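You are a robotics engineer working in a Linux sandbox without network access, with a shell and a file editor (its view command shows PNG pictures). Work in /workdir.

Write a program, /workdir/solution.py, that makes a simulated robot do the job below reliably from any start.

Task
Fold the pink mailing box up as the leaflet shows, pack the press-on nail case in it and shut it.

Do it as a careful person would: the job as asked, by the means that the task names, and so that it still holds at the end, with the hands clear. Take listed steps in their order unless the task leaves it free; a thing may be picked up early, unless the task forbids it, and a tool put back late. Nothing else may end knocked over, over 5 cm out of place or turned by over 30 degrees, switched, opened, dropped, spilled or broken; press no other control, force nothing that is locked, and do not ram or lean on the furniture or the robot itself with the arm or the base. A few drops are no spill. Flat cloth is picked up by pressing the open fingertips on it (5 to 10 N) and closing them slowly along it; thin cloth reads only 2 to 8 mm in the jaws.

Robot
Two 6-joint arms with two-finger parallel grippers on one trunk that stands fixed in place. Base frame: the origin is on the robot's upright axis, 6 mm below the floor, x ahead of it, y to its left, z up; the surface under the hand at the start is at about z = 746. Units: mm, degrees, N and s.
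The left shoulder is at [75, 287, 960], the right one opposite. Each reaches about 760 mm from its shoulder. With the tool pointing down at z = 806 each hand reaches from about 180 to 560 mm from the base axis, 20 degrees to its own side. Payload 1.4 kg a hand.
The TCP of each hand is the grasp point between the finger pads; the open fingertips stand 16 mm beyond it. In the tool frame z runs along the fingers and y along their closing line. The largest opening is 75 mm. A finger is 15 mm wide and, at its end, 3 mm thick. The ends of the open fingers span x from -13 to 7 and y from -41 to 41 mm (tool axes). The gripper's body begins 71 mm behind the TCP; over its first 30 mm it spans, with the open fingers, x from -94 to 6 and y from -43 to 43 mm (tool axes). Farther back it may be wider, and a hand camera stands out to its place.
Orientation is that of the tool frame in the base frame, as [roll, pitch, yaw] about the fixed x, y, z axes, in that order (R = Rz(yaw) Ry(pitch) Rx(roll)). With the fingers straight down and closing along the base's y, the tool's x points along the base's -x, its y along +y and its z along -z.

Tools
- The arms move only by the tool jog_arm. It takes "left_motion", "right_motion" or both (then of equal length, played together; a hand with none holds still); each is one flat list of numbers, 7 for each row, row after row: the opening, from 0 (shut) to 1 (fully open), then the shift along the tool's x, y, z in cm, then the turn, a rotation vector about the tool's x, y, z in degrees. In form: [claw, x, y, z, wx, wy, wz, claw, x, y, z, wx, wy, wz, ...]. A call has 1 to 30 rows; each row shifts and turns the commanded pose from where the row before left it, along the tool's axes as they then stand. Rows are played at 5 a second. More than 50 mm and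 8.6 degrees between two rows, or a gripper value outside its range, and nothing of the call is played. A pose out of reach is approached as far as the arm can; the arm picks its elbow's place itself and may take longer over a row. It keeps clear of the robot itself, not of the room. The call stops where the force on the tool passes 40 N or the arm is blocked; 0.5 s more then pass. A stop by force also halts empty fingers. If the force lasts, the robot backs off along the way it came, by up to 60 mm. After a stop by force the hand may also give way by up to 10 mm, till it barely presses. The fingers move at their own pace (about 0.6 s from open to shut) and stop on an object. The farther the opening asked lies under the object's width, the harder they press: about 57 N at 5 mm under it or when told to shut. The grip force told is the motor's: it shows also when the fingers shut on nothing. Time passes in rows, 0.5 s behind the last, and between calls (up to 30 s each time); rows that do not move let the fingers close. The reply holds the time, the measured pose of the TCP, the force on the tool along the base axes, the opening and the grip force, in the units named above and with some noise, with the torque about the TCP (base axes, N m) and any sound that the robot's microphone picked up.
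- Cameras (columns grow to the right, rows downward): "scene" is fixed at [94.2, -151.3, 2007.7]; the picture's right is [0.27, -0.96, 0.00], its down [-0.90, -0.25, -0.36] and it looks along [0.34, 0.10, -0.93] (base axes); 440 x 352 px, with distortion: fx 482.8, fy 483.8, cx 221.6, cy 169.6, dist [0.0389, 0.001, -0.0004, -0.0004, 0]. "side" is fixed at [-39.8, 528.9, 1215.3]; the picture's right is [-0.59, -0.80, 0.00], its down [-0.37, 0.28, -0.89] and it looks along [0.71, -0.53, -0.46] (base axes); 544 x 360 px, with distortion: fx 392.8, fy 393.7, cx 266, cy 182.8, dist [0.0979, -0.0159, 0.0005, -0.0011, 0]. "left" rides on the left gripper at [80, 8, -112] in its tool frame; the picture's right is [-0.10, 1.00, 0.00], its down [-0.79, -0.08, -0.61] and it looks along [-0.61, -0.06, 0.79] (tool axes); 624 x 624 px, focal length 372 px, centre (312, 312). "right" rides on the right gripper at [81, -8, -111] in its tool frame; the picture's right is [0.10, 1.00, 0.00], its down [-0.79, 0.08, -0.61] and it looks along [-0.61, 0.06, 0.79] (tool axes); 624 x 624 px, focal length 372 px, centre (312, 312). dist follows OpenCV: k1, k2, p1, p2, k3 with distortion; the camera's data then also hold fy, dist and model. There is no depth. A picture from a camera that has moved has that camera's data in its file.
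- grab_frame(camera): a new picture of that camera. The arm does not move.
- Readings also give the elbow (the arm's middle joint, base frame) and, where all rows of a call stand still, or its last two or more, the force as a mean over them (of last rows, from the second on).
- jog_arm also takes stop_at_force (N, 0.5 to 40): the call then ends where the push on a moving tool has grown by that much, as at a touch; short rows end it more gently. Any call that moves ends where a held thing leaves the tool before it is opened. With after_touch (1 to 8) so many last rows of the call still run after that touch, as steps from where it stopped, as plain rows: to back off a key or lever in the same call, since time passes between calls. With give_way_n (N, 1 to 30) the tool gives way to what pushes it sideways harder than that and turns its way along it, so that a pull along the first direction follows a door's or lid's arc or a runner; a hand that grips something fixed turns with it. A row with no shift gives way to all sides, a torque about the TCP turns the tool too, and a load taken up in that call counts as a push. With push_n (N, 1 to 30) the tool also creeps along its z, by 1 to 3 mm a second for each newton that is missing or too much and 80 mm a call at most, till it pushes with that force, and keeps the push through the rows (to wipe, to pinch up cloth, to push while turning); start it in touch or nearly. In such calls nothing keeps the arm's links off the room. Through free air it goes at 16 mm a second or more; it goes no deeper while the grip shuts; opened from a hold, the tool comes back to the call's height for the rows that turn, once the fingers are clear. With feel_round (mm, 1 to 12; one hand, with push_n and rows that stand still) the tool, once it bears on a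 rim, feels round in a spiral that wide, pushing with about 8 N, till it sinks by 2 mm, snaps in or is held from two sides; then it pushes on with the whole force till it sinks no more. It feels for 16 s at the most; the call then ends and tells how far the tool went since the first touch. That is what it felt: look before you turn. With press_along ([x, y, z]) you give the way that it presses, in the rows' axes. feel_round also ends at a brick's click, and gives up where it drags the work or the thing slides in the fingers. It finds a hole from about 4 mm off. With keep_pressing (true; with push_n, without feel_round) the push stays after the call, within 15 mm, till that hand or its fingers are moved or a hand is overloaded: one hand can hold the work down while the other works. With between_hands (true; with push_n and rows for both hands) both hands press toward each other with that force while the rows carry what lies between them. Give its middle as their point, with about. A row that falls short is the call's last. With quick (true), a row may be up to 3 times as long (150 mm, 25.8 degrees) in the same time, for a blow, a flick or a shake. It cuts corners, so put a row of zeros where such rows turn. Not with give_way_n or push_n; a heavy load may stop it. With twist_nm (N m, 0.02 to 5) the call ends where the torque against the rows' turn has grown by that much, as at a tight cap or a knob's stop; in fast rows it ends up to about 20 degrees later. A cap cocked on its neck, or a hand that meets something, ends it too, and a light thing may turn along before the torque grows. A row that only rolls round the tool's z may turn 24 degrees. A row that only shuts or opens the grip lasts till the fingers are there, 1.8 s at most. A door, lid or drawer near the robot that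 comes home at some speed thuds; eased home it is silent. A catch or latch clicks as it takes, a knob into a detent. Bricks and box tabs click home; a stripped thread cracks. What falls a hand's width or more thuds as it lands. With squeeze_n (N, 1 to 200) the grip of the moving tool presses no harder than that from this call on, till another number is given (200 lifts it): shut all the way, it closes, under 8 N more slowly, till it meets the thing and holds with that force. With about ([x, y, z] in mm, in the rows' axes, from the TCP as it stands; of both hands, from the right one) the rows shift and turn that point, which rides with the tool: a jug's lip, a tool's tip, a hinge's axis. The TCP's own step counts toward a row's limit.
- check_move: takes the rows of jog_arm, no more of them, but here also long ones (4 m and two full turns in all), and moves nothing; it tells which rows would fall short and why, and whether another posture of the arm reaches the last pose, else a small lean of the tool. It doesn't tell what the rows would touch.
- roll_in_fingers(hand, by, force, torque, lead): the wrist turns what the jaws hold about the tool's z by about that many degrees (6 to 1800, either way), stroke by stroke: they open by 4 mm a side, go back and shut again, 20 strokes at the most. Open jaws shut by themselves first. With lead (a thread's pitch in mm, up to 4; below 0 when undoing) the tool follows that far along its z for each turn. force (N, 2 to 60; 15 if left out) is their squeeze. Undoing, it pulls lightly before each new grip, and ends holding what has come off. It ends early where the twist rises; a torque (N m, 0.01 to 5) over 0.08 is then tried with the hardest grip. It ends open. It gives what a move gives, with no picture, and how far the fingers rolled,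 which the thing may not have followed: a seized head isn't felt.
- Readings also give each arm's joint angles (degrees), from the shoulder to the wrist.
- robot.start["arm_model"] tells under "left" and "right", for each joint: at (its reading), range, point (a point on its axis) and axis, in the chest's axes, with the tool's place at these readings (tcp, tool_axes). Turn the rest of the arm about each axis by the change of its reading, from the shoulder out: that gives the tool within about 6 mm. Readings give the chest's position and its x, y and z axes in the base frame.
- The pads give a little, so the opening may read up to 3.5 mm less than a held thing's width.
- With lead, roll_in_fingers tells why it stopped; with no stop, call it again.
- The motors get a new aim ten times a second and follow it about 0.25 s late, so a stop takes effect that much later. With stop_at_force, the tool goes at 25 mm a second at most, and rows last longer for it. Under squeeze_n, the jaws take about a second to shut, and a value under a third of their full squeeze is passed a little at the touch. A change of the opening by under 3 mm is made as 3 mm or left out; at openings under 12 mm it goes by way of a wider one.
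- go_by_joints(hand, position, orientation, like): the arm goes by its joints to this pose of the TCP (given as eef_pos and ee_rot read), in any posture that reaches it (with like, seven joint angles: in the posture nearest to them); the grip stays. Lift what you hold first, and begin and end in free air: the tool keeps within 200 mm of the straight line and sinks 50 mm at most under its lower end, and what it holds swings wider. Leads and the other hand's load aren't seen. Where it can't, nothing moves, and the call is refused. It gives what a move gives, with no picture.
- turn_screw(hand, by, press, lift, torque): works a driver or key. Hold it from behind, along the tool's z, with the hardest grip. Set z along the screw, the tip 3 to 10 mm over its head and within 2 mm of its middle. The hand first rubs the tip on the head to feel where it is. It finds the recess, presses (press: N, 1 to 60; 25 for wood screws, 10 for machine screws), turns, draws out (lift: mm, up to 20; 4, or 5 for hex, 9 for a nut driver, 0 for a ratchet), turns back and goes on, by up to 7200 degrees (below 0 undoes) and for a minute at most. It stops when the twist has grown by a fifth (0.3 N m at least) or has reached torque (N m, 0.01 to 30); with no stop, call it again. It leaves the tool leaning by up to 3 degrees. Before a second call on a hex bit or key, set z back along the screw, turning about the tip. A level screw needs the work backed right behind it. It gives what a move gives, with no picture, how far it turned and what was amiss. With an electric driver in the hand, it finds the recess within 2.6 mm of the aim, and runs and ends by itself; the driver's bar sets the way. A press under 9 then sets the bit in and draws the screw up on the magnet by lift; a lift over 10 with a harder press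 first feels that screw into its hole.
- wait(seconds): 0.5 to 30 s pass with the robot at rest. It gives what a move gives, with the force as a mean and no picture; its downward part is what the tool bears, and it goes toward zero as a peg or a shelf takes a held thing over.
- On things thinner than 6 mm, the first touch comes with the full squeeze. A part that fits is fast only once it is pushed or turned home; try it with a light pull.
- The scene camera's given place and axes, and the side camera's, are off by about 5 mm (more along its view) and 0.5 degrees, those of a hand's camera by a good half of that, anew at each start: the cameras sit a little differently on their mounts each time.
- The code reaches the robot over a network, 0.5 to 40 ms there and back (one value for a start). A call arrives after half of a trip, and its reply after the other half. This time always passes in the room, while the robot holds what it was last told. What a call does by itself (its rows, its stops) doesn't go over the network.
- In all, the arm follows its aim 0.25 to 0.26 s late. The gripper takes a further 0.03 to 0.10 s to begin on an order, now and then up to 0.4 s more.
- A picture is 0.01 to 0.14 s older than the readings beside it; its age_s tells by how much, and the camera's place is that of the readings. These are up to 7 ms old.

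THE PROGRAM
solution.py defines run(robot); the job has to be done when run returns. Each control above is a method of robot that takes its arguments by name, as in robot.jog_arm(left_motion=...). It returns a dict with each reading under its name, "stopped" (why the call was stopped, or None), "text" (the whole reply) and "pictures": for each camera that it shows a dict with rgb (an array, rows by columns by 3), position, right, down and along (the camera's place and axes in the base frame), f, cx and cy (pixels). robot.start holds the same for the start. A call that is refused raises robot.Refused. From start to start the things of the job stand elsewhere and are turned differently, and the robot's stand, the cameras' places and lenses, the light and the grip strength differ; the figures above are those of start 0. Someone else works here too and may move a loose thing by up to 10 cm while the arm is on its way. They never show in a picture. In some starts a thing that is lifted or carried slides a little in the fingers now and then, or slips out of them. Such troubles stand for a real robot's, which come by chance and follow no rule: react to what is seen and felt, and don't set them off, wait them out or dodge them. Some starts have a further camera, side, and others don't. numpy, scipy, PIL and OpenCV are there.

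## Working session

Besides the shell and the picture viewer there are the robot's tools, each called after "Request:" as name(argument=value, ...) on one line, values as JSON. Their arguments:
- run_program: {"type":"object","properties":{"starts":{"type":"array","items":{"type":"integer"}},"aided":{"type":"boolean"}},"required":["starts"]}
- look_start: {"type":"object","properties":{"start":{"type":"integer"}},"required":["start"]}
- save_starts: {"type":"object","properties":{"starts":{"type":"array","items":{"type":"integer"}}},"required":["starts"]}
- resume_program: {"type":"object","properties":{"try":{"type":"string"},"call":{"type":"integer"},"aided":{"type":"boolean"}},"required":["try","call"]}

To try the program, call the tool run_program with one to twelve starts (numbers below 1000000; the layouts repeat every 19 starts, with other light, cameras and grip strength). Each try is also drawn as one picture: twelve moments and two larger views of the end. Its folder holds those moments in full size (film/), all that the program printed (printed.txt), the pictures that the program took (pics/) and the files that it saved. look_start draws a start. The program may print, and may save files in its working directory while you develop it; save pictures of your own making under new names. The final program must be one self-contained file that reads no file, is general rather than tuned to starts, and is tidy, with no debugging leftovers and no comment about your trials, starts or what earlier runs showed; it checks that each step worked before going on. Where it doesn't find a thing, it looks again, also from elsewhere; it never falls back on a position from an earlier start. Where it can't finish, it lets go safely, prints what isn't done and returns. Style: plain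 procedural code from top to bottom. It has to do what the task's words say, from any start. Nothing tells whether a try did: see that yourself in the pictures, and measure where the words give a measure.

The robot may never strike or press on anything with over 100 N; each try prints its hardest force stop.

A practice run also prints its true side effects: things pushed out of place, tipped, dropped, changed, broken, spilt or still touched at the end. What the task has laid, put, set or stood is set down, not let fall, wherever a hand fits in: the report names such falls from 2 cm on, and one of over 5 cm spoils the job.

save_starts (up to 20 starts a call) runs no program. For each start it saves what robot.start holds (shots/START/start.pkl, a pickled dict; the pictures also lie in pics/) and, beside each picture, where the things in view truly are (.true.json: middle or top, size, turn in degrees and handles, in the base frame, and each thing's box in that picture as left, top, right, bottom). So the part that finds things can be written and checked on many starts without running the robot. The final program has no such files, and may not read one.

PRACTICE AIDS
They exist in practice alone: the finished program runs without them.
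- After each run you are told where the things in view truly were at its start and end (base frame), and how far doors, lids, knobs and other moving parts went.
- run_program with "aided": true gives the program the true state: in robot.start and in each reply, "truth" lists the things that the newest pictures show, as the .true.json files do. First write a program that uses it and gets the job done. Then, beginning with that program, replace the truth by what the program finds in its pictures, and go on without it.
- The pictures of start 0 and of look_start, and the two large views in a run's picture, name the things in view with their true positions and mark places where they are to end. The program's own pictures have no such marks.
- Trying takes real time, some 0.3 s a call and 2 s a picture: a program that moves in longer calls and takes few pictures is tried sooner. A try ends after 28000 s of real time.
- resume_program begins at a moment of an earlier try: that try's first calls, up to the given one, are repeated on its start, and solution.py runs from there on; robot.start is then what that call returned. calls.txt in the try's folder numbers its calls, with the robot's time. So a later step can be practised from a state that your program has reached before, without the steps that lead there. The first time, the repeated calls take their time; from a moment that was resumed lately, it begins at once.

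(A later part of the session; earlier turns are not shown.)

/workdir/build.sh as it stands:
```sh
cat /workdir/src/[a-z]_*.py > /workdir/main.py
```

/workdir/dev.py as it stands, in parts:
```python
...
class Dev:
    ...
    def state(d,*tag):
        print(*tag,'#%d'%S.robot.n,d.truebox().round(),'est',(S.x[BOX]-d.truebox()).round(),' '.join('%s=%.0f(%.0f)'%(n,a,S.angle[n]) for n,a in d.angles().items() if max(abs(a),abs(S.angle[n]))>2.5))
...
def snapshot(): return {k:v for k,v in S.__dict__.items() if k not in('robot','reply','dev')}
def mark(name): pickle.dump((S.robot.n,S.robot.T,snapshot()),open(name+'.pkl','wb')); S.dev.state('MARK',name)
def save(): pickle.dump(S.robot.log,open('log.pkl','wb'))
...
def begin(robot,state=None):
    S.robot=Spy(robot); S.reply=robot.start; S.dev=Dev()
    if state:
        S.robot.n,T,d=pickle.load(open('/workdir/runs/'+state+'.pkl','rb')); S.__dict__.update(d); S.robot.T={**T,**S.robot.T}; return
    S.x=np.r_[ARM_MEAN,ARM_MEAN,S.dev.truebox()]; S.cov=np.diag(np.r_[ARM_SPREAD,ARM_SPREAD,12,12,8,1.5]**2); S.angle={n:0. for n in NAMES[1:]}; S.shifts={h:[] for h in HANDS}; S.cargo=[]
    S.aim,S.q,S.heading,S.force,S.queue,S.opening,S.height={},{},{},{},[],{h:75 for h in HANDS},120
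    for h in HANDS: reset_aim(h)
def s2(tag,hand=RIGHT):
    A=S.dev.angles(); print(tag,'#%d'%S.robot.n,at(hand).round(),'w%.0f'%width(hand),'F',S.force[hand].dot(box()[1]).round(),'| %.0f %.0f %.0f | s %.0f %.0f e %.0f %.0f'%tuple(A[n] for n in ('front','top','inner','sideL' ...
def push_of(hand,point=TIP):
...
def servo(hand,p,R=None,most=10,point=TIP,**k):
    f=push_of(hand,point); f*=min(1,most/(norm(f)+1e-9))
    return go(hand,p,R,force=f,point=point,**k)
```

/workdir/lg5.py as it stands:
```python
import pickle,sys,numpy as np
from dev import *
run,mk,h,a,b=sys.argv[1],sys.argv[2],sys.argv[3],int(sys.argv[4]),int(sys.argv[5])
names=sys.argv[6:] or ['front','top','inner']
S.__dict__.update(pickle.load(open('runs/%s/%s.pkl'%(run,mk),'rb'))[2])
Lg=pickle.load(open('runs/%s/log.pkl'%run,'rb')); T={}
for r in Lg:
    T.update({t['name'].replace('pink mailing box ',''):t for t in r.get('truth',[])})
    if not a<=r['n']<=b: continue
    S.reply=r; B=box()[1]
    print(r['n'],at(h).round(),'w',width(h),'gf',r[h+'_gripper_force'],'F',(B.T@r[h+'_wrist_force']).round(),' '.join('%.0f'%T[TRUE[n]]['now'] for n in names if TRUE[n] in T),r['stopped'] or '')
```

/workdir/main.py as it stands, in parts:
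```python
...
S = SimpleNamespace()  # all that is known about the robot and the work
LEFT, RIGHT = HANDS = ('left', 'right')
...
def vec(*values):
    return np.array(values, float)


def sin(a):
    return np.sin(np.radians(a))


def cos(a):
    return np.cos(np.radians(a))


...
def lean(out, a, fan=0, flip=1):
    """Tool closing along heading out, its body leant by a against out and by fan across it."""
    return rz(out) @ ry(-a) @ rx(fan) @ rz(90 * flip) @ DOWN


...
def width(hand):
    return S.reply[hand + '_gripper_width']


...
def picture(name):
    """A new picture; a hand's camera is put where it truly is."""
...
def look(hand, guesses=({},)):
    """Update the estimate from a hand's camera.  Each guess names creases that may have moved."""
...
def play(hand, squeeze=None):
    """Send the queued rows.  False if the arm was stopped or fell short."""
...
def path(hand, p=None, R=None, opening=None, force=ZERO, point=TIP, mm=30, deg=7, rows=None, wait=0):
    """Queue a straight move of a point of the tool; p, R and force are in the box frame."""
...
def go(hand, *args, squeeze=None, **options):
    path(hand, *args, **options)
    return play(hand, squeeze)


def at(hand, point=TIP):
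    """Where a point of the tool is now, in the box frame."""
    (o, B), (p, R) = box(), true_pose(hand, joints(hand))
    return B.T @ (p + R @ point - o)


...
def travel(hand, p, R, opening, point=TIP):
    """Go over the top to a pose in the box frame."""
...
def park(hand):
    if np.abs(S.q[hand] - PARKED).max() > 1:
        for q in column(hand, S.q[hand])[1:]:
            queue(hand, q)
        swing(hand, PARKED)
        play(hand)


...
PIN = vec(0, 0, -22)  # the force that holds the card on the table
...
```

Request:
resume_program(try="035_start9", call=222, aided=true)

```text
start 9: the program ran to its end; ended at 448 s after 22 calls; force stops 0; side effects: nail box is still touched; nail box right side is still touched; nail box inner is still touched; picture: runs/036_start9/film.png
truly, at the start (base frame, mm): pink mailing box middle [426.0, -8.0, 732.0], turned 30.0 degrees; press-on nail case middle [610.0, -260.0, 741.0], turned 13.0 degrees; pink mailing box inside top [425.0, -6.0, 733.0], turned 30.0 degrees; pink mailing box lid middle [337.0, 145.0, 732.0], turned to 0.0 degrees (shut 90.0, open 0.0); pink mailing box back wall middle [380.0, 71.0, 732.0], turned to -0.0 degrees (shut 90.0, open 0.0); pink mailing box left lid wing middle [251.0, 98.0, 732.0], turned to 0.0 degrees (shut 90.0, open 0.0); pink mailing box left back ear middle [287.0, 16.0, 732.0], turned to 0.0 degrees (shut 90.0, open 0.0); pink mailing box lid flap middle [297.0, 215.0, 732.0], turned to 0.0 degrees (shut 90.0, open 0.0); pink mailing box left side middle [332.0, -62.0, 732.0], turned to 0.0 degrees (shut 90.0, open 0.0); pink mailing box right lid wing middle [421.0, 196.0, 732.0], turned to 0.0 degrees (shut 90.0, open 0.0); pink mailing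 box right back ear middle [474.0, 124.0, 732.0], turned to 0.0 degrees (shut 90.0, open 0.0); pink mailing box right side middle [519.0, 47.0, 732.0], turned to 0.0 degrees (shut 90.0, open 0.0); pink mailing box front wall middle [471.0, -86.0, 732.0], turned to -0.0 degrees (shut 90.0, open 0.0); pink mailing box left front ear middle [379.0, -142.0, 732.0], turned to -0.0 degrees (shut 90.0, open 0.0); pink mailing box wall top middle [484.0, -108.0, 732.0], turned to -0.0 degrees (shut 90.0, open 0.0); pink mailing box right front ear middle [566.0, -34.0, 732.0], turned to -0.0 degrees (shut 90.0, open 0.0)
truly, at the end (base frame, mm): pink mailing box middle [397.0, 52.0, 732.0], turned 15.0 degrees; press-on nail case middle [610.0, -260.0, 741.0], turned 13.0 degrees; pink mailing box inside top [397.0, 53.0, 733.0], turned 15.0 degrees; pink mailing box inner wall middle [409.0, 7.0, 777.0], turned to 85.7 degrees (shut 90.0, open 0.0); pink mailing box right side middle [480.0, 74.0, 753.0], turned to 92.1 degrees (shut 90.0, open 0.0); pink mailing box wall top middle [414.0, -14.0, 778.0], turned to 14.1 degrees (shut 90.0, open 0.0); pink mailing box front wall middle [415.0, -15.0, 753.0], turned to 90.9 degrees (shut 90.0, open 0.0); pink mailing box right back ear middle [439.0, 137.0, 752.0], turned to 76.8 degrees (shut 90.0, open 0.0); pink mailing box left front ear middle [351.0, -23.0, 757.0], turned to 102.2 degrees (shut 90.0, open 0.0); pink mailing box right front ear middle [471.0, 3.0, 752.0], turned to 90.3 degrees (shut 90.0, open 0.0); pink mailing box left side middle [310.0, 29.0, 753.0], turned to 80.2 degrees (shut 90.0, open 0.0); pink mailing box back wall middle [374.0, 139.0, 732.0], turned to 0.0 degrees (shut 90.0, open 0.0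); pink mailing box left back ear middle [314.0, 104.0, 757.0], turned to 75.5 degrees (shut 90.0, open 0.0); pink mailing box right lid wing middle [446.0, 250.0, 732.0], turned to 0.0 degrees (shut 90.0, open 0.0); pink mailing box lid middle [352.0, 222.0, 732.0], turned to -0.0 degrees (shut 90.0, open 0.0); pink mailing box left lid wing middle [256.0, 200.0, 732.0], turned to 0.0 degrees (shut 90.0, open 0.0)
truly, parts that move: pink mailing box lid turns from 90 (shut) to 0 (open) degrees: 0 at the start, 0 to 0.1 on the way, -0 at the end; pink mailing box back wall turns from 90 (shut) to 0 (open) degrees: -0 at the start, -0.1 to -0 on the way, 0 at the end; pink mailing box left lid wing turns from 90 (shut) to 0 (open) degrees: 0 at the start, 0 to 0 on the way, 0 at the end; pink mailing box left back ear turns from 90 (shut) to 0 (open) degrees: 0 at the start, 0 to 75.5 on the way, 75.5 at the end; pink mailing box lid flap turns from 90 (shut) to 0 (open) degrees: 0 at the start, 0 to 0 on the way, 0 at the end; pink mailing box left side turns from 90 (shut) to 0 (open) degrees: 0 at the start, 0 to 80.2 on the way, 80.2 at the end; pink mailing box right lid wing turns from 90 (shut) to 0 (open) degrees: 0 at the start, 0 to 0 on the way, 0 at the end; pink mailing box right back ear turns from 90 (shut) to 0 (open) degrees: 0 at the start, 0 to 76.8 on the way, 76.8 at the end
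pin #225 [71.  6.  4.] w75 F [  0.   0. -18.] | 0 0 36 | s 71 62 e 80 76 [397.  51.  15.]
arc #230 [-13. -59.  71.] w0 F [0. 0. 0.] | 73 8 57 | s 71 62 e 83 82 [397.  51.  15.]
  unreachable 230 l -5
shut #231 [61.  8.  3.] w51 F [  0.   0. -18.] | 72 8 57 | s 71 92 e 83 89 [397.  52.  15.]
MARK up #231 [397.  52. 730.  15.] est [ 6. -3. -1.  1.] front=72(0) top=8(0) inner=57(37) sideL=71(72) fearL=83(79) bearL=76(75) sideR=92(64) fearR=89(76) bearR=77(77)
-48 68 #232 [-12. -48.  71.] w0 F [-0.  2. -2.] | 80 7 57 | s 71 92 e 86 89 [397.  52.  15.]
-42 62 #233 [-12. -40.  65.] w0 F [-0.  2. -2.] | 85 8 64 | s 71 92 e 90 89 [397.  52.  15.]
-38 55 #234 [-12. -34.  61.] w0 F [-1.  2. -3.] | 90 9 64 | s 72 92 e 99 90 [397.  52.  15.]
-37 50 #235 [-13. -33.  58.] w0 F [-1.  2. -4.] | 91 9 67 | s 73 92 e 99 90 [397.  52.  15.]
-36 46 #236 [-12. -33.  56.] w0 F [-1.  2. -6.] | 91 10 70 | s 74 92 e 100 90 [397.  52.  15.]
-36 42 #237 [-13. -32.  53.] w0 F [-1.  3. -9.] | 91 11 73 | s 74 92 e 101 90 [397.  52.  15.]
-36 38 #238 [-13. -32.  50.] w0 F [ -1.   3. -12.] | 91 11 76 | s 76 92 e 101 90 [397.  52.  15.]
-36 34 #239 [-13. -32.  48.] w0 F [ -1.   4. -16.] | 91 13 79 | s 77 92 e 102 90 [397.  52.  15.]
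-37 30 #240 [-13. -32.  46.] w0 F [ -0.   4. -17.] | 91 14 80 | s 78 92 e 102 90 [397.  52.  15.]
-38 30 #241 [-13. -32.  45.] w0 F [  0.   4. -18.] | 91 14 83 | s 79 92 e 102 90 [397.  52.  15.]
-38 30 #242 [-12. -32.  44.] w0 F [  0.   4. -18.] | 91 14 86 | s 80 92 e 102 90 [397.  52.  15.]
MARK over #244 [397.  52. 730.  15.] est [ 6. -3. -1.  0.] front=91(0) top=14(0) inner=86(37) sideL=80(72) fearL=102(79) bearL=76(75) sideR=92(64) fearR=90(76) bearR=77(77)
```

```bash
cd /workdir && cat > solution.py <<'EOF'
import sys; sys.path.insert(0,'/workdir')
from dev import *
def run(robot):
    begin(robot,'036_start9/over')
    X=-13; W=lambda a:lean(-90,a,0,1)
    for al,a in ((10,-30),(15,-28),(20,-26),(27,-24),(35,-22),(45,-20),(55,-18),(65,-15),(75,-10),(85,-5)):
        servo(RIGHT,vec(X,-65+33*cos(al),47-33*sin(al)),W(a),most=20,rows=2,wait=2); s2('%d'%al)
        if al in(35,55): mark('a%d'%al)
    picture('right'); picture('left'); mark('down')
    save()
EOF
```

```text
(no output)
```

Request:
resume_program(try="036_start9", call=244, aided=true)

```text
start 9: the program ran to its end; ended at 461 s after 12 calls; force stops 0; side effects: nail box is still touched; nail box inner is still touched; nail box right side is still touched; nail box right back ear is still touched; picture: runs/037_start9/film.png
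truly, at the start (base frame, mm): pink mailing box middle [426.0, -8.0, 732.0], turned 30.0 degrees; press-on nail case middle [610.0, -260.0, 741.0], turned 13.0 degrees; pink mailing box inside top [425.0, -6.0, 733.0], turned 30.0 degrees; pink mailing box lid middle [337.0, 145.0, 732.0], turned to 0.0 degrees (shut 90.0, open 0.0); pink mailing box back wall middle [380.0, 71.0, 732.0], turned to -0.0 degrees (shut 90.0, open 0.0); pink mailing box left lid wing middle [251.0, 98.0, 732.0], turned to 0.0 degrees (shut 90.0, open 0.0); pink mailing box left back ear middle [287.0, 16.0, 732.0], turned to 0.0 degrees (shut 90.0, open 0.0); pink mailing box lid flap middle [297.0, 215.0, 732.0], turned to 0.0 degrees (shut 90.0, open 0.0); pink mailing box left side middle [332.0, -62.0, 732.0], turned to 0.0 degrees (shut 90.0, open 0.0); pink mailing box right lid wing middle [421.0, 196.0, 732.0], turned to 0.0 degrees (shut 90.0, open 0.0); pink mailing box right back ear middle [474.0, 124.0, 732.0], turned to 0.0 degrees (shut 90.0, open 0.0); pink mailing box right side middle [519.0, 47.0, 732.0], turned to 0.0 degrees (shut 90.0, open 0.0); pink mailing box front wall middle [471.0, -86.0, 732.0], turned to -0.0 degrees (shut 90.0, open 0.0); pink mailing box left front ear middle [379.0, -142.0, 732.0], turned to -0.0 degrees (shut 90.0, open 0.0); pink mailing box wall top middle [484.0, -108.0, 732.0], turned to -0.0 degrees (shut 90.0, open 0.0); pink mailing box right front ear middle [566.0, -34.0, 732.0], turned to -0.0 degrees (shut 90.0, open 0.0)
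truly, at the end (base frame, mm): pink mailing box middle [401.0, 36.0, 732.0], turned 22.0 degrees; press-on nail case middle [610.0, -260.0, 741.0], turned 13.0 degrees; pink mailing box inside top [401.0, 37.0, 733.0], turned 22.0 degrees; pink mailing box inner wall middle [423.0, -17.0, 762.0], turned to 132.9 degrees (shut 90.0, open 0.0); pink mailing box right side middle [481.0, 68.0, 753.0], turned to 92.1 degrees (shut 90.0, open 0.0); pink mailing box front wall middle [427.0, -28.0, 753.0], turned to 90.6 degrees (shut 90.0, open 0.0); pink mailing box wall top middle [427.0, -27.0, 778.0], turned to 20.7 degrees (shut 90.0, open 0.0); pink mailing box left front ear middle [370.0, -48.0, 754.0], turned to 89.7 degrees (shut 90.0, open 0.0); pink mailing box right back ear middle [432.0, 129.0, 752.0], turned to 67.8 degrees (shut 90.0, open 0.0); pink mailing box right front ear middle [480.0, -3.0, 752.0], turned to 90.0 degrees (shut 90.0, open 0.0); pink mailing box left side middle [320.0, 3.0, 753.0], turned to 87.7 degrees (shut 90.0, open 0.0); pink mailing box back wall middle [368.0, 120.0, 732.0], turned to 0.1 degrees (shut 90.0, open 0.0); pink mailing box left back ear middle [315.0, 79.0, 754.0], turned to 75.4 degrees (shut 90.0, open 0.0); pink mailing box right lid wing middle [426.0, 238.0, 732.0], turned to 0.0 degrees (shut 90.0, open 0.0); pink mailing box lid middle [336.0, 199.0, 732.0], turned to -0.1 degrees (shut 90.0, open 0.0); pink mailing box left lid wing middle [244.0, 165.0, 732.0], turned to 0.0 degrees (shut 90.0, open 0.0)
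truly, parts that move: pink mailing box lid turns from 90 (shut) to 0 (open) degrees: 0 at the start, -0.1 to 0.1 on the way, -0.1 at the end; pink mailing box back wall turns from 90 (shut) to 0 (open) degrees: -0 at the start, -0.1 to 0.1 on the way, 0.1 at the end; pink mailing box left lid wing turns from 90 (shut) to 0 (open) degrees: 0 at the start, 0 to 0 on the way, 0 at the end; pink mailing box left back ear turns from 90 (shut) to 0 (open) degrees: 0 at the start, 0 to 75.5 on the way, 75.4 at the end; pink mailing box lid flap turns from 90 (shut) to 0 (open) degrees: 0 at the start, 0 to 0 on the way, 0 at the end; pink mailing box left side turns from 90 (shut) to 0 (open) degrees: 0 at the start, 0 to 87.7 on the way, 87.7 at the end; pink mailing box right lid wing turns from 90 (shut) to 0 (open) degrees: 0 at the start, 0 to 0 on the way, 0 at the end; pink mailing box right back ear turns from 90 (shut) to 0 (open) degrees: 0 at the start, 0 to 76.8 on the way, 67.8 at the end
10 #245 [-13. -32.  22.] w0 F [  0.   4. -20.] | 90 13 118 | s 83 92 e 90 90 [397.  52.  15.]
15 #246 [-14. -33.  20.] w0 F [ -1.   1. -13.] | 90 15 120 | s 84 92 e 90 90 [397.  52.  15.]
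20 #247 [-14. -34.  21.] w0 F [-2. -2. -6.] | 90 12 121 | s 84 92 e 89 90 [397.  52.  15.]
27 #248 [-14. -33.  26.] w0 F [-2. -4. -1.] | 89 10 119 | s 84 92 e 89 90 [397.  52.  15.]
35 #249 [-14. -34.  28.] w0 F [-2. -5.  2.] | 87 9 117 | s 84 92 e 89 90 [397.  52.  15.]
MARK a35 #249 [397.  52. 730.  15.] est [ 6. -3. -1.  0.] front=87(0) top=9(0) inner=117(37) sideL=84(72) fearL=89(79) bearL=76(75) sideR=92(64) fearR=90(76) bearR=77(77)
45 #250 [-15. -34.  27.] w0 F [-2. -6.  2.] | 87 9 118 | s 85 92 e 89 90 [397.  52.  15.]
55 #251 [-14. -41.  26.] w0 F [-2. -7.  1.] | 87 9 120 | s 85 92 e 89 90 [397.  48.  17.]
MARK a55 #251 [397.  48. 730.  17.] est [ 6.  1. -1. -1.] front=87(0) top=9(0) inner=120(37) sideL=85(72) fearL=89(79) bearL=75(75) sideR=92(64) fearR=90(76) bearR=77(77)
65 #252 [-14. -45.  22.] w0 F [-1. -8. -0.] | 88 9 124 | s 86 92 e 89 90 [398.  45.  18.]
75 #253 [-12. -58.  13.] w0 F [-1. -9. -1.] | 91 16 133 | s 87 92 e 90 90 [398.  41.  20.]
85 #254 [ -9. -65.  13.] w0 F [-1. -8. -1.] | 91 21 133 | s 88 92 e 90 90 [401.  36.  22.]
MARK down #256 [401.  36. 730.  22.] est [ 2. 13. -1. -6.] front=91(0) top=21(0) inner=133(37) sideL=88(72) fearL=90(79) bearL=75(75) sideR=92(64) fearR=90(76) bearR=68(77)
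```

```bash
cd /workdir && cat > solution.py <<'EOF'
import sys; sys.path.insert(0,'/workdir')
from dev import *
def run(robot):
    begin(robot,'036_start9/up')
    X=-15; W=lambda a:lean(-90,a,0,1); T=lambda w:vec(0,w/2*np.sign(W(0)[1,1]),16)
    def s3(t): s2('%s %s'%(t,at(RIGHT,T(width(RIGHT))).round()))
    go(RIGHT,vec(X,-55,70),W(-20),52,point=T(52),rows=5,wait=2); s3('open')
    for y,z in ((-48,68),(-42,62),(-38,55),(-37,46),(-36,38),(-37,30),(-38,25),(-39,20),(-40,15),(-42,10),(-43,6),(-44,5)):
        servo(RIGHT,vec(X,y,z),most=22,rows=2,wait=1,point=T(52)); s3('%d %d'%(y,z))
    picture('right'); picture('left'); mark('over')
    go(LEFT,at(LEFT),opening=70,rows=2,wait=2); go(LEFT,at(LEFT)+vec(0,25,70)); park(LEFT); s3('left')
    go(RIGHT,vec(X,-64,6),W(0),30,rows=5,wait=2,squeeze=15); s3('30'); mark('pre')
    for w,q in ((20,15),(0,15),(0,30),(0,60)):
        go(RIGHT,opening=w,wait=4,squeeze=q); s3('%d %d'%(w,q))
    picture('right'); mark('pinch')
    go(RIGHT,opening=40,wait=4); s3('rel'); picture('right')
    save()
EOF
```

```text
(no output)
```

Request:
resume_program(try="036_start9", call=231, aided=true)

```text
start 9: the program ran to its end; ended at 470 s after 27 calls; force stops 0; side effects: nail box inner is still touched; picture: runs/038_start9/film.png
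truly, at the start (base frame, mm): pink mailing box middle [426.0, -8.0, 732.0], turned 30.0 degrees; press-on nail case middle [610.0, -260.0, 741.0], turned 13.0 degrees; pink mailing box inside top [425.0, -6.0, 733.0], turned 30.0 degrees; pink mailing box lid middle [337.0, 145.0, 732.0], turned to 0.0 degrees (shut 90.0, open 0.0); pink mailing box back wall middle [380.0, 71.0, 732.0], turned to -0.0 degrees (shut 90.0, open 0.0); pink mailing box left lid wing middle [251.0, 98.0, 732.0], turned to 0.0 degrees (shut 90.0, open 0.0); pink mailing box left back ear middle [287.0, 16.0, 732.0], turned to 0.0 degrees (shut 90.0, open 0.0); pink mailing box lid flap middle [297.0, 215.0, 732.0], turned to 0.0 degrees (shut 90.0, open 0.0); pink mailing box left side middle [332.0, -62.0, 732.0], turned to 0.0 degrees (shut 90.0, open 0.0); pink mailing box right lid wing middle [421.0, 196.0, 732.0], turned to 0.0 degrees (shut 90.0, open 0.0); pink mailing box right back ear middle [474.0, 124.0, 732.0], turned to 0.0 degrees (shut 90.0, open 0.0); pink mailing box right side middle [519.0, 47.0, 732.0], turned to 0.0 degrees (shut 90.0, open 0.0); pink mailing box front wall middle [471.0, -86.0, 732.0], turned to -0.0 degrees (shut 90.0, open 0.0); pink mailing box left front ear middle [379.0, -142.0, 732.0], turned to -0.0 degrees (shut 90.0, open 0.0); pink mailing box wall top middle [484.0, -108.0, 732.0], turned to -0.0 degrees (shut 90.0, open 0.0); pink mailing box right front ear middle [566.0, -34.0, 732.0], turned to -0.0 degrees (shut 90.0, open 0.0)
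truly, at the end (base frame, mm): pink mailing box middle [383.0, 78.0, 732.0], turned 16.0 degrees; press-on nail case middle [610.0, -260.0, 741.0], turned 13.0 degrees; pink mailing box inside top [382.0, 79.0, 733.0], turned 16.0 degrees; pink mailing box front wall middle [406.0, -2.0, 748.0], turned to 50.2 degrees (shut 90.0, open 0.0); pink mailing box wall top middle [410.0, -17.0, 768.0], turned to -0.1 degrees (shut 90.0, open 0.0); pink mailing box inner wall middle [412.0, -24.0, 791.0], turned to 27.8 degrees (shut 90.0, open 0.0); pink mailing box left front ear middle [337.0, -9.0, 761.0], turned to 80.0 degrees (shut 90.0, open 0.0); pink mailing box right front ear middle [469.0, 27.0, 761.0], turned to 75.7 degrees (shut 90.0, open 0.0); pink mailing box left side middle [293.0, 52.0, 752.0], turned to 71.2 degrees (shut 90.0, open 0.0); pink mailing box right side middle [473.0, 103.0, 752.0], turned to 70.3 degrees (shut 90.0, open 0.0); pink mailing box left back ear middle [295.0, 128.0, 760.0], turned to 75.3 degrees (shut 90.0, open 0.0); pink mailing box right back ear middle [432.0, 166.0, 760.0], turned to 76.6 degrees (shut 90.0, open 0.0); pink mailing box back wall middle [358.0, 165.0, 732.0], turned to -0.0 degrees (shut 90.0, open 0.0); pink mailing box lid middle [335.0, 247.0, 732.0], turned to 0.0 degrees (shut 90.0, open 0.0); pink mailing box left lid wing middle [240.0, 223.0, 732.0], turned to 0.0 degrees (shut 90.0, open 0.0); pink mailing box right lid wing middle [428.0, 277.0, 732.0], turned to 0.0 degrees (shut 90.0, open 0.0)
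truly, parts that move: pink mailing box lid turns from 90 (shut) to 0 (open) degrees: 0 at the start, 0 to 0.1 on the way, 0 at the end; pink mailing box back wall turns from 90 (shut) to 0 (open) degrees: -0 at the start, -0.1 to 0.3 on the way, -0 at the end; pink mailing box left lid wing turns from 90 (shut) to 0 (open) degrees: 0 at the start, 0 to 0 on the way, 0 at the end; pink mailing box left back ear turns from 90 (shut) to 0 (open) degrees: 0 at the start, 0 to 75.5 on the way, 75.3 at the end; pink mailing box lid flap turns from 90 (shut) to 0 (open) degrees: 0 at the start, 0 to 0 on the way, 0 at the end; pink mailing box left side turns from 90 (shut) to 0 (open) degrees: 0 at the start, 0 to 71.4 on the way, 71.2 at the end; pink mailing box right lid wing turns from 90 (shut) to 0 (open) degrees: 0 at the start, 0 to 0 on the way, 0 at the end; pink mailing box right back ear turns from 90 (shut) to 0 (open) degrees: 0 at the start, 0 to 76.8 on the way, 76.6 at the end
1.] | 51 2 38 | s 71 92 e 80 89 [397.  52.  15.]
-38 55 [-14. -44.  58.] #235 [-14. -68.  49.] w52 F [-0.  3. -2.] | 55 2 37 | s 71 92 e 80 89 [397.  52.  15.]
-37 46 [-15. -50.  49.] #236 [-15. -75.  42.] w52 F [-0.  5. -4.] | 45 2 37 | s 71 92 e 80 89 [397.  52.  15.]
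-36 38 [-22. -25.  26.] #237 [-22. -50.  17.] w52 F [-0.  9. -6.] | 61 2 37 | s 71 92 e 80 89 [397.  52.  15.]
-37 30 [-21. -28.  25.] #238 [-21. -52.  16.] w52 F [ 0.  4. -1.] | 59 2 38 | s 71 92 e 80 89 [397.  52.  15.]
-38 25 [-18. -35.  24.] #239 [-18. -59.  15.] w52 F [1. 1. 2.] | 52 2 36 | s 71 92 e 80 89 [397.  52.  15.]
-39 20 [-12. -39.  24.] #240 [-12. -63.  15.] w52 F [1. 0. 3.] | 48 2 36 | s 71 92 e 80 89 [397.  52.  15.]
-40 15 [-11. -39.  19.] #241 [-11. -64.  10.] w52 F [1. 1. 1.] | 46 2 36 | s 71 92 e 80 89 [397.  52.  15.]
-42 10 [-10. -40.  19.] #242 [-10. -64.   9.] w52 F [1. 1. 0.] | 46 2 36 | s 71 92 e 80 89 [397.  52.  15.]
-43 6 [-11. -39.  18.] #243 [-11. -63.   9.] w51 F [ 0.  2. -2.] | 46 2 36 | s 71 92 e 80 89 [397.  52.  15.]
-44 5 [-10. -40.  18.] #244 [-10. -64.   9.] w51 F [ 0.  2. -6.] | 45 2 36 | s 71 92 e 80 89 [397.  52.  15.]
MARK over #246 [397.  52. 730.  15.] est [ 6. -3. -1.  0.] front=45(0) inner=36(37) sideL=71(72) fearL=80(79) bearL=75(75) sideR=92(64) fearR=89(76) bearR=77(77)
left [-11. -40.  17.] #249 [-11. -63.   8.] w51 F [ 0.  2. -6.] | 37 2 36 | s 71 74 e 80 76 [389.  57.  15.]
30 [-14. -48.   7.] #250 [-14. -63.   7.] w30 F [0. 0. 0.] | 48 2 37 | s 71 74 e 80 76 [384.  70.  15.]
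MARK pre #250 [384.  70. 730.  15.] est [ 19. -21.  -1.   0.] front=48(0) inner=37(37) sideL=71(72) fearL=80(79) bearL=75(75) sideR=74(64) fearR=76(76) bearR=77(77)
  ! 251 right stopped in row 5 (right hand): the held thing left the tool; the commanded pose is now the []
20 15 [-13. -50.  10.] #252 [-13. -60.  10.] w20 F [0. 0. 0.] | 61 2 36 | s 71 72 e 80 78 [385.  69.  15.]
0 15 [-12. -50.  12.] #253 [-12. -55.  12.] w9 F [0. 0. 0.] | 75 1 28 | s 71 70 e 84 84 [385.  68.  16.]
0 30 [-11. -52.  15.] #254 [-11. -53.  15.] w2 F [0. 0. 0.] | 86 -6 14 | s 71 70 e 88 88 [387.  65.  16.]
0 60 [-11. -53.  14.] #255 [-11. -54.  14.] w2 F [0. 0. 0.] | 87 -6 13 | s 71 70 e 88 88 [387.  65.  16.]
MARK pinch #256 [387.  65. 730.  16.] est [ 16. -16.  -1.  -0.] front=87(0) top=-6(0) inner=13(37) sideL=71(72) fearL=88(79) bearL=75(75) sideR=70(64) fearR=88(76) bearR=77(77)
rel [-11. -36.  14.] #257 [-11. -56.  13.] w40 F [0. 0. 0.] | 50 -0 28 | s 71 70 e 80 76 [383.  78.  16.]
```

```bash
cd /workdir && head -4 runs/038_start9/printed.txt; python lg5.py 038_start9 over right 232 235
```

```text
open [-14. -58.  72.] #232 [-14. -82.  63.] w52 F [0. 0. 0.] | 43 2 38 | s 71 92 e 80 89 [397.  52.  15.]
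-48 68 [-13. -53.  67.] #233 [-13. -77.  59.] w52 F [-0.  1. -1.] | 46 2 38 | s 71 92 e 80 89 [397.  52.  15.]
-42 62 [-14. -48.  63.] #234 [-14. -72.  55.] w52 F [-0.  2. -1.] | 51 2 38 | s 71 92 e 80 89 [397.  52.  15.]
-38 55 [-14. -44.  58.] #235 [-14. -68.  49.] w52 F [-0.  3. -2.] | 55 2 37 | s 71 92 e 80 89 [397.  52.  15.]
232 [-14. -82.  63.] w 51.7 gf 0.2 F [-2. -0. -0.] 43 2 38 
233 [-13. -77.  59.] w 51.7 gf 0.7 F [-3. -2.  1.] 46 2 38 
234 [-14. -72.  55.] w 51.7 gf 1.1 F [-1. -3.  2.] 51 2 38 
235 [-14. -68.  49.] w 51.8 gf 1.8 F [ 0. -6.  5.] 55 2 37 
```

```bash
cd /workdir && cat > solution.py <<'EOF'
import sys; sys.path.insert(0,'/workdir')
from dev import *
def run(robot):
    begin(robot,'035_start9/placed')
    R=lean(0,8,-15,1); IN=lambda w:vec(-6,-w/2*np.sign(R[0,1]),16)
    park(RIGHT)
    travel(LEFT,vec(38,10,70),R,75,IN(75)); look(LEFT)
    path(LEFT,vec(38,10,5),point=IN(75),mm=12,wait=1); go(LEFT,vec(38,10,2),point=IN(75),force=PIN*.8,rows=3); s2('pin',LEFT)
    X=-15; W=lambda a:lean(-90,a,0,1); T=lambda w:vec(0,w/2*np.sign(W(0)[1,1]),16)
    def s3(t): s2('%s %s'%(t,at(RIGHT,T(width(RIGHT)))[1:].round()))
    travel(RIGHT,vec(X,-180,40),W(-45),0); look(RIGHT); go(RIGHT,vec(X,-175,4))
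    go(RIGHT,vec(X,-140,4),mm=8)
    for f in np.linspace(0,102,22)[1:]:
        r,a,w=[np.interp(f,(0,30,60,100),v) for v in ((71,63,60,62),(-45,-42,-32,-20),(0,0,20,52))]
        path(RIGHT,vec(X,-69-r*cos(f),1.5+r*sin(f)),W(a),w,point=T(w),rows=1)
    play(RIGHT); s3('arc')
    go(LEFT,at(LEFT,IN(75)),lean(0,5,-15,1),50,PIN*.8,IN(53),rows=3,wait=3,squeeze=10); mark('up')
    for y,z in ((-54,63),(-45,60),(-40,55),(-39,46),(-39,38),(-39,30),(-39,25),(-39,20),(-40,15),(-42,10),(-43,6),(-44,5)):
        servo(RIGHT,vec(X,y,z),most=22,rows=2,wait=1,point=T(52)); s3('%d %d'%(y,z))
    picture('right'); picture('left'); mark('over')
    go(LEFT,at(LEFT),opening=70,rows=2,wait=2); go(LEFT,at(LEFT)+vec(0,25,70)); park(LEFT); s3('left')
    go(RIGHT,vec(X,-64,6),W(0),30,rows=5,wait=2,squeeze=15); s3('30'); mark('pre')
    for w,q in ((0,15),(0,30),(0,60)):
        go(RIGHT,opening=w,wait=4,squeeze=q); s3('%d %d'%(w,q))
    picture('right'); mark('pinch')
    go(RIGHT,opening=40,wait=4); s3('rel'); picture('right')
    save()
EOF
python - <<'EOF'
s=open('/workdir/dev.py').read()
s=s.replace("S.dev.state('MARK',name)","(S.dev.state('MARK',name) if loud else print('MARK',name,S.robot.n))").replace("def mark(name):","def mark(name,loud=0):")
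s=s.replace("print(tag,'#%d'%S.robot.n,at(hand).round(),'w%.0f'","print(tag,'w%.0f'")
open('/workdir/dev.py','w').write(s)
EOF
```

```text
(no output)
```

Request:
resume_program(try="035_start9", call=222, aided=true)

```text
start 9: the program ran to its end; ended at 467 s after 33 calls; force stops 0; side effects: nail box inner is still touched; picture: runs/039_start9/film.png
truly, at the start (base frame, mm): pink mailing box middle [426.0, -8.0, 732.0], turned 30.0 degrees; press-on nail case middle [610.0, -260.0, 741.0], turned 13.0 degrees; pink mailing box inside top [425.0, -6.0, 733.0], turned 30.0 degrees; pink mailing box lid middle [337.0, 145.0, 732.0], turned to 0.0 degrees (shut 90.0, open 0.0); pink mailing box back wall middle [380.0, 71.0, 732.0], turned to -0.0 degrees (shut 90.0, open 0.0); pink mailing box left lid wing middle [251.0, 98.0, 732.0], turned to 0.0 degrees (shut 90.0, open 0.0); pink mailing box left back ear middle [287.0, 16.0, 732.0], turned to 0.0 degrees (shut 90.0, open 0.0); pink mailing box lid flap middle [297.0, 215.0, 732.0], turned to 0.0 degrees (shut 90.0, open 0.0); pink mailing box left side middle [332.0, -62.0, 732.0], turned to 0.0 degrees (shut 90.0, open 0.0); pink mailing box right lid wing middle [421.0, 196.0, 732.0], turned to 0.0 degrees (shut 90.0, open 0.0); pink mailing box right back ear middle [474.0, 124.0, 732.0], turned to 0.0 degrees (shut 90.0, open 0.0); pink mailing box right side middle [519.0, 47.0, 732.0], turned to 0.0 degrees (shut 90.0, open 0.0); pink mailing box front wall middle [471.0, -86.0, 732.0], turned to -0.0 degrees (shut 90.0, open 0.0); pink mailing box left front ear middle [379.0, -142.0, 732.0], turned to -0.0 degrees (shut 90.0, open 0.0); pink mailing box wall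 top middle [484.0, -108.0, 732.0], turned to -0.0 degrees (shut 90.0, open 0.0); pink mailing box right front ear middle [566.0, -34.0, 732.0], turned to -0.0 degrees (shut 90.0, open 0.0)
truly, at the end (base frame, mm): pink mailing box middle [390.0, 73.0, 732.0], turned 16.0 degrees; press-on nail case middle [610.0, -260.0, 741.0], turned 13.0 degrees; pink mailing box inside top [389.0, 74.0, 733.0], turned 16.0 degrees; pink mailing box front wall middle [412.0, -6.0, 750.0], turned to 55.9 degrees (shut 90.0, open 0.0); pink mailing box wall top middle [415.0, -19.0, 771.0], turned to 5.6 degrees (shut 90.0, open 0.0); pink mailing box inner wall middle [417.0, -24.0, 794.0], turned to 17.5 degrees (shut 90.0, open 0.0); pink mailing box left front ear middle [345.0, -13.0, 760.0], turned to 80.0 degrees (shut 90.0, open 0.0); pink mailing box right front ear middle [476.0, 21.0, 761.0], turned to 75.7 degrees (shut 90.0, open 0.0); pink mailing box left side middle [301.0, 48.0, 753.0], turned to 74.4 degrees (shut 90.0, open 0.0); pink mailing box right side middle [480.0, 98.0, 752.0], turned to 70.3 degrees (shut 90.0, open 0.0); pink mailing box left back ear middle [304.0, 123.0, 759.0], turned to 75.3 degrees (shut 90.0, open 0.0); pink mailing box right back ear middle [439.0, 161.0, 760.0], turned to 76.6 degrees (shut 90.0, open 0.0); pink mailing box back wall middle [365.0, 160.0, 732.0], turned to -0.0 degrees (shut 90.0, open 0.0); pink mailing box lid middle [342.0, 242.0, 732.0], turned to 0.0 degrees (shut 90.0, open 0.0); pink mailing box left lid wing middle [247.0, 219.0, 732.0], turned to 0.0 degrees (shut 90.0, open 0.0); pink mailing box right lid wing middle [436.0, 271.0, 732.0], turned to 0.0 degrees (shut 90.0, open 0.0)
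truly, parts that move: pink mailing box lid turns from 90 (shut) to 0 (open) degrees: 0 at the start, 0 to 0.1 on the way, 0 at the end; pink mailing box back wall turns from 90 (shut) to 0 (open) degrees: -0 at the start, -0.1 to -0 on the way, -0 at the end; pink mailing box left lid wing turns from 90 (shut) to 0 (open) degrees: 0 at the start, 0 to 0 on the way, 0 at the end; pink mailing box left back ear turns from 90 (shut) to 0 (open) degrees: 0 at the start, 0 to 75.5 on the way, 75.3 at the end; pink mailing box lid flap turns from 90 (shut) to 0 (open) degrees: 0 at the start, 0 to 0 on the way, 0 at the end; pink mailing box left side turns from 90 (shut) to 0 (open) degrees: 0 at the start, 0 to 79.8 on the way, 74.4 at the end; pink mailing box right lid wing turns from 90 (shut) to 0 (open) degrees: 0 at the start, 0 to 0 on the way, 0 at the end; pink mailing box right back ear turns from 90 (shut) to 0 (open) degrees: 0 at the start, 0 to 76.8 on the way, 76.6 at the end
pin w75 F [  0.   0. -18.] | 0 0 36 | s 71 62 e 80 76 [397.  51.  15.]
arc [-65.  64.] w52 F [0. 0. 0.] | 75 8 57 | s 71 62 e 84 84 [397.  51.  15.]
  unreachable 230 l -5
MARK up 231
-54 63 [-55.  64.] w52 F [ 0.  2. -2.] | 83 7 55 | s 71 92 e 87 89 [397.  52.  15.]
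-45 60 [-47.  61.] w52 F [ 1.  3. -2.] | 90 8 56 | s 72 92 e 96 90 [397.  52.  15.]
-40 55 [-44.  58.] w52 F [ 1.  3. -3.] | 91 10 60 | s 73 92 e 97 90 [397.  52.  15.]
-39 46 [-43.  55.] w52 F [ 1.  5. -5.] | 91 11 64 | s 73 92 e 98 90 [397.  52.  15.]
-39 38 [-42.  53.] w52 F [ 2.  7. -8.] | 91 13 68 | s 74 92 e 100 90 [397.  52.  15.]
-39 30 [-40.  50.] w52 F [  3.  10. -14.] | 91 15 72 | s 76 92 e 100 90 [397.  52.  15.]
-39 25 [-37.  47.] w52 F [  4.  11. -18.] | 91 22 72 | s 78 92 e 102 90 [397.  52.  15.]
-39 20 [-26.  42.] w52 F [  3.  10. -19.] | 91 22 76 | s 80 92 e 102 90 [397.  52.  15.]
-40 15 [-23.  17.] w52 F [  3.   8. -20.] | 62 7 41 | s 76 92 e 81 90 [397.  52.  15.]
-42 10 [-27.  16.] w51 F [  1.   4. -17.] | 62 7 41 | s 76 92 e 81 90 [397.  52.  15.]
-43 6 [-28.  16.] w51 F [ -0.   0. -17.] | 62 7 41 | s 76 92 e 81 90 [397.  52.  15.]
-44 5 [-30.  14.] w51 F [ -2.  -2. -17.] | 62 7 41 | s 76 92 e 81 90 [397.  52.  15.]
MARK over 245
left [-30.  14.] w51 F [ -2.  -2. -17.] | 56 7 41 | s 76 74 e 80 77 [392.  57.  15.]
30 [-51.   4.] w30 F [0. 0. 0.] | 51 8 42 | s 76 74 e 80 76 [389.  66.  16.]
MARK pre 249
0 15 [-52.  11.] w15 F [0. 0. 0.] | 69 4 13 | s 75 71 e 83 81 [390.  67.  16.]
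0 30 [-54.  14.] w2 F [0. 0. 0.] | 88 1 4 | s 74 70 e 89 89 [392.  64.  16.]
0 60 [-54.  14.] w2 F [0. 0. 0.] | 88 1 4 | s 74 70 e 89 89 [392.  64.  16.]
MARK pinch 253
rel [-38.  13.] w40 F [0. 0. 0.] | 56 6 18 | s 74 70 e 80 76 [390.  73.  16.]
```

```bash
cd /workdir && cat > solution.py <<'EOF'
import sys; sys.path.insert(0,'/workdir')
from dev import *
def run(robot):
    begin(robot,'039_start9/up')
    X=-15; W=lambda a:lean(-90,a,0,1); T=lambda w:vec(0,w/2*np.sign(W(0)[1,1]),16)
    def s3(t): s2('%s %s'%(t,at(RIGHT,T(width(RIGHT)))[1:].round()))
    path(RIGHT,vec(X,-54,63),force=vec(0,2,-2),point=T(52),rows=2)
    path(RIGHT,vec(X,-45,60),force=vec(0,3,-3),point=T(52),rows=2)
    go(RIGHT,vec(X,-42,55),force=vec(0,3,-6),point=T(52),rows=2); s3('on')
    for F in (10,14,18,20,22,24,26,28,28,28,28,28):
        z=at(RIGHT,T(52))[2]
        if z<34: break
        go(RIGHT,vec(X,-40,z),force=vec(0,1,-F),rows=2,wait=3,point=T(52)); s3('')
    go(RIGHT,vec(X,-42,5),W(-5),force=vec(0,-1,-6),rows=6,wait=1,point=T(52)); s3('down')
    picture('right'); picture('left'); mark('over')
    go(LEFT,at(LEFT),opening=70,rows=2,wait=2); go(LEFT,at(LEFT)+vec(0,25,70)); park(LEFT); s3('left')
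    go(RIGHT,vec(X,-62,6),W(0),30,rows=5,wait=2,squeeze=15); s3('30'); mark('pre')
    for w,q in ((0,15),(0,30),(0,60)):
        go(RIGHT,opening=w,wait=4,squeeze=q); s3('%d %d'%(w,q))
    picture('right'); mark('pinch')
    go(RIGHT,opening=40,wait=4); s3('rel'); picture('right')
    save()
EOF
```

```text
(no output)
```

Request:
resume_program(try="039_start9", call=231, aided=true)

```text
start 9: the program ran to its end; ended at 467 s after 21 calls; force stops 0; side effects: none; picture: runs/040_start9/film.png
truly, at the start (base frame, mm): pink mailing box middle [426.0, -8.0, 732.0], turned 30.0 degrees; press-on nail case middle [610.0, -260.0, 741.0], turned 13.0 degrees; pink mailing box inside top [425.0, -6.0, 733.0], turned 30.0 degrees; pink mailing box lid middle [337.0, 145.0, 732.0], turned to 0.0 degrees (shut 90.0, open 0.0); pink mailing box back wall middle [380.0, 71.0, 732.0], turned to -0.0 degrees (shut 90.0, open 0.0); pink mailing box left lid wing middle [251.0, 98.0, 732.0], turned to 0.0 degrees (shut 90.0, open 0.0); pink mailing box left back ear middle [287.0, 16.0, 732.0], turned to 0.0 degrees (shut 90.0, open 0.0); pink mailing box lid flap middle [297.0, 215.0, 732.0], turned to 0.0 degrees (shut 90.0, open 0.0); pink mailing box left side middle [332.0, -62.0, 732.0], turned to 0.0 degrees (shut 90.0, open 0.0); pink mailing box right lid wing middle [421.0, 196.0, 732.0], turned to 0.0 degrees (shut 90.0, open 0.0); pink mailing box right back ear middle [474.0, 124.0, 732.0], turned to 0.0 degrees (shut 90.0, open 0.0); pink mailing box right side middle [519.0, 47.0, 732.0], turned to 0.0 degrees (shut 90.0, open 0.0); pink mailing box front wall middle [471.0, -86.0, 732.0], turned to -0.0 degrees (shut 90.0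, open 0.0); pink mailing box left front ear middle [379.0, -142.0, 732.0], turned to -0.0 degrees (shut 90.0, open 0.0); pink mailing box wall top middle [484.0, -108.0, 732.0], turned to -0.0 degrees (shut 90.0, open 0.0); pink mailing box right front ear middle [566.0, -34.0, 732.0], turned to -0.0 degrees (shut 90.0, open 0.0)
truly, at the end (base frame, mm): pink mailing box middle [391.0, 73.0, 732.0], turned 16.0 degrees; press-on nail case middle [610.0, -260.0, 741.0], turned 13.0 degrees; pink mailing box inside top [391.0, 75.0, 733.0], turned 16.0 degrees; pink mailing box front wall middle [414.0, -6.0, 749.0], turned to 51.7 degrees (shut 90.0, open 0.0); pink mailing box wall top middle [418.0, -21.0, 769.0], turned to 6.2 degrees (shut 90.0, open 0.0); pink mailing box inner wall middle [418.0, -24.0, 793.0], turned to 28.6 degrees (shut 90.0, open 0.0); pink mailing box left front ear middle [346.0, -12.0, 760.0], turned to 80.2 degrees (shut 90.0, open 0.0); pink mailing box right front ear middle [477.0, 22.0, 761.0], turned to 75.8 degrees (shut 90.0, open 0.0); pink mailing box left side middle [302.0, 48.0, 753.0], turned to 74.2 degrees (shut 90.0, open 0.0); pink mailing box right side middle [482.0, 99.0, 752.0], turned to 69.8 degrees (shut 90.0, open 0.0); pink mailing box left back ear middle [305.0, 124.0, 759.0], turned to 75.2 degrees (shut 90.0, open 0.0); pink mailing box back wall middle [367.0, 161.0, 732.0], turned to -0.0 degrees (shut 90.0, open 0.0); pink mailing box right back ear middle [441.0, 161.0, 760.0], turned to 76.5 degrees (shut 90.0, open 0.0); pink mailing box lid middle [344.0, 243.0, 732.0], turned to 0.0 degrees (shut 90.0, open 0.0); pink mailing box left lid wing middle [248.0, 219.0, 732.0], turned to 0.0 degrees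 (shut 90.0, open 0.0); pink mailing box right lid wing middle [437.0, 272.0, 732.0], turned to 0.0 degrees (shut 90.0, open 0.0)
truly, parts that move: pink mailing box lid turns from 90 (shut) to 0 (open) degrees: 0 at the start, 0 to 0.1 on the way, 0 at the end; pink mailing box back wall turns from 90 (shut) to 0 (open) degrees: -0 at the start, -0.1 to -0 on the way, -0 at the end; pink mailing box left lid wing turns from 90 (shut) to 0 (open) degrees: 0 at the start, 0 to 0 on the way, 0 at the end; pink mailing box left back ear turns from 90 (shut) to 0 (open) degrees: 0 at the start, 0 to 75.5 on the way, 75.2 at the end; pink mailing box lid flap turns from 90 (shut) to 0 (open) degrees: 0 at the start, 0 to 0 on the way, 0 at the end; pink mailing box left side turns from 90 (shut) to 0 (open) degrees: 0 at the start, 0 to 85.4 on the way, 74.2 at the end; pink mailing box right lid wing turns from 90 (shut) to 0 (open) degrees: 0 at the start, 0 to 0 on the way, 0 at the end; pink mailing box right back ear turns from 90 (shut) to 0 (open) degrees: 0 at the start, 0 to 76.8 on the way, 76.5 at the end
on [-45.  57.] w52 F [ 0.  3. -6.] | 91 9 62 | s 73 92 e 97 90 [397.  52.  15.]
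 [-47.  55.] w52 F [ -0.   1. -10.] | 91 9 67 | s 73 92 e 98 90 [397.  52.  15.]
 [-46.  51.] w53 F [ -0.   1. -14.] | 91 10 72 | s 74 92 e 99 90 [397.  52.  15.]
 [-47.  48.] w53 F [ -0.   1. -18.] | 91 10 78 | s 76 92 e 99 90 [397.  52.  15.]
 [-46.  46.] w53 F [ -0.   1. -20.] | 91 11 82 | s 77 92 e 100 90 [397.  52.  15.]
 [-46.  44.] w53 F [ -0.   1. -22.] | 91 13 85 | s 79 92 e 100 90 [397.  52.  15.]
 [-47.  41.] w53 F [ -0.   1. -24.] | 91 13 91 | s 81 92 e 99 90 [397.  52.  15.]
 [-43.  12.] w52 F [ -0.   1. -26.] | 90 25 120 | s 85 92 e 90 90 [397.  52.  15.]
down [-39.   4.] w52 F [ 0. -1. -6.] | 90 21 121 | s 85 92 e 90 90 [397.  52.  15.]
MARK over 242
left [-40.   3.] w52 F [ 0. -1. -6.] | 52 10 68 | s 76 74 e 80 76 [392.  54.  16.]
30 [-48.   4.] w31 F [0. 0. 0.] | 55 10 68 | s 76 72 e 80 76 [391.  66.  16.]
MARK pre 246
0 15 [-51.   7.] w20 F [0. 0. 0.] | 64 7 52 | s 76 71 e 81 79 [392.  67.  15.]
0 30 [-54.  17.] w3 F [0. 0. 0.] | 88 -1 8 | s 74 70 e 89 89 [394.  66.  16.]
0 60 [-54.  17.] w2 F [0. 0. 0.] | 88 -1 6 | s 74 70 e 89 89 [394.  66.  16.]
MARK pinch 250
rel [-37.  10.] w40 F [0. 0. 0.] | 52 6 29 | s 74 70 e 80 76 [391.  73.  16.]
```

```bash
cd /workdir && cat > solution.py <<'EOF'
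import sys; sys.path.insert(0,'/workdir')
from dev import *
def run(robot):
    begin(robot,'039_start9/up')
    X=-15; W=lambda a:lean(-90,a,0,1); T=lambda w:vec(0,w/2*np.sign(W(0)[1,1]),16)
    def s3(t): s2('%s %s'%(t,at(RIGHT,T(width(RIGHT)))[1:].round()))
    path(RIGHT,vec(X,-54,63),force=vec(0,2,-2),point=T(52),rows=2)
    path(RIGHT,vec(X,-45,60),force=vec(0,3,-3),point=T(52),rows=2)
    go(RIGHT,vec(X,-42,55),force=vec(0,3,-6),point=T(52),rows=2)
    for F in (10,14,18,20,22,24,26,28,28,28,28,28):
        z=at(RIGHT,T(52))[2]
        if z<34: break
        go(RIGHT,vec(X,-40,z),force=vec(0,1,-F),rows=2,wait=3,point=T(52))
    s3('drop'); mark('drop')
    go(RIGHT,vec(X,-45,8),W(-5),30,force=vec(0,-1,-6),rows=5,wait=1,point=T(30),squeeze=15); s3('down')
    for w,q in ((0,15),(0,30),(0,60),(0,200)):
        go(RIGHT,vec(X,-65.7,7),W(0),opening=w,rows=3,wait=4,squeeze=q); s3('%d %d'%(w,q))
    picture('right'); picture('left'); mark('pinch')
    go(LEFT,at(LEFT),opening=70,rows=2,wait=2); go(LEFT,at(LEFT)+vec(0,25,70)); park(LEFT); s3('left')
    go(RIGHT,at(RIGHT),force=vec(0,0,-25),rows=3,wait=5); s3('push'); mark('push')
    go(RIGHT,at(RIGHT),opening=16,wait=4); s3('rel'); picture('right')
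    save()
EOF
```

```text
(no output)
```

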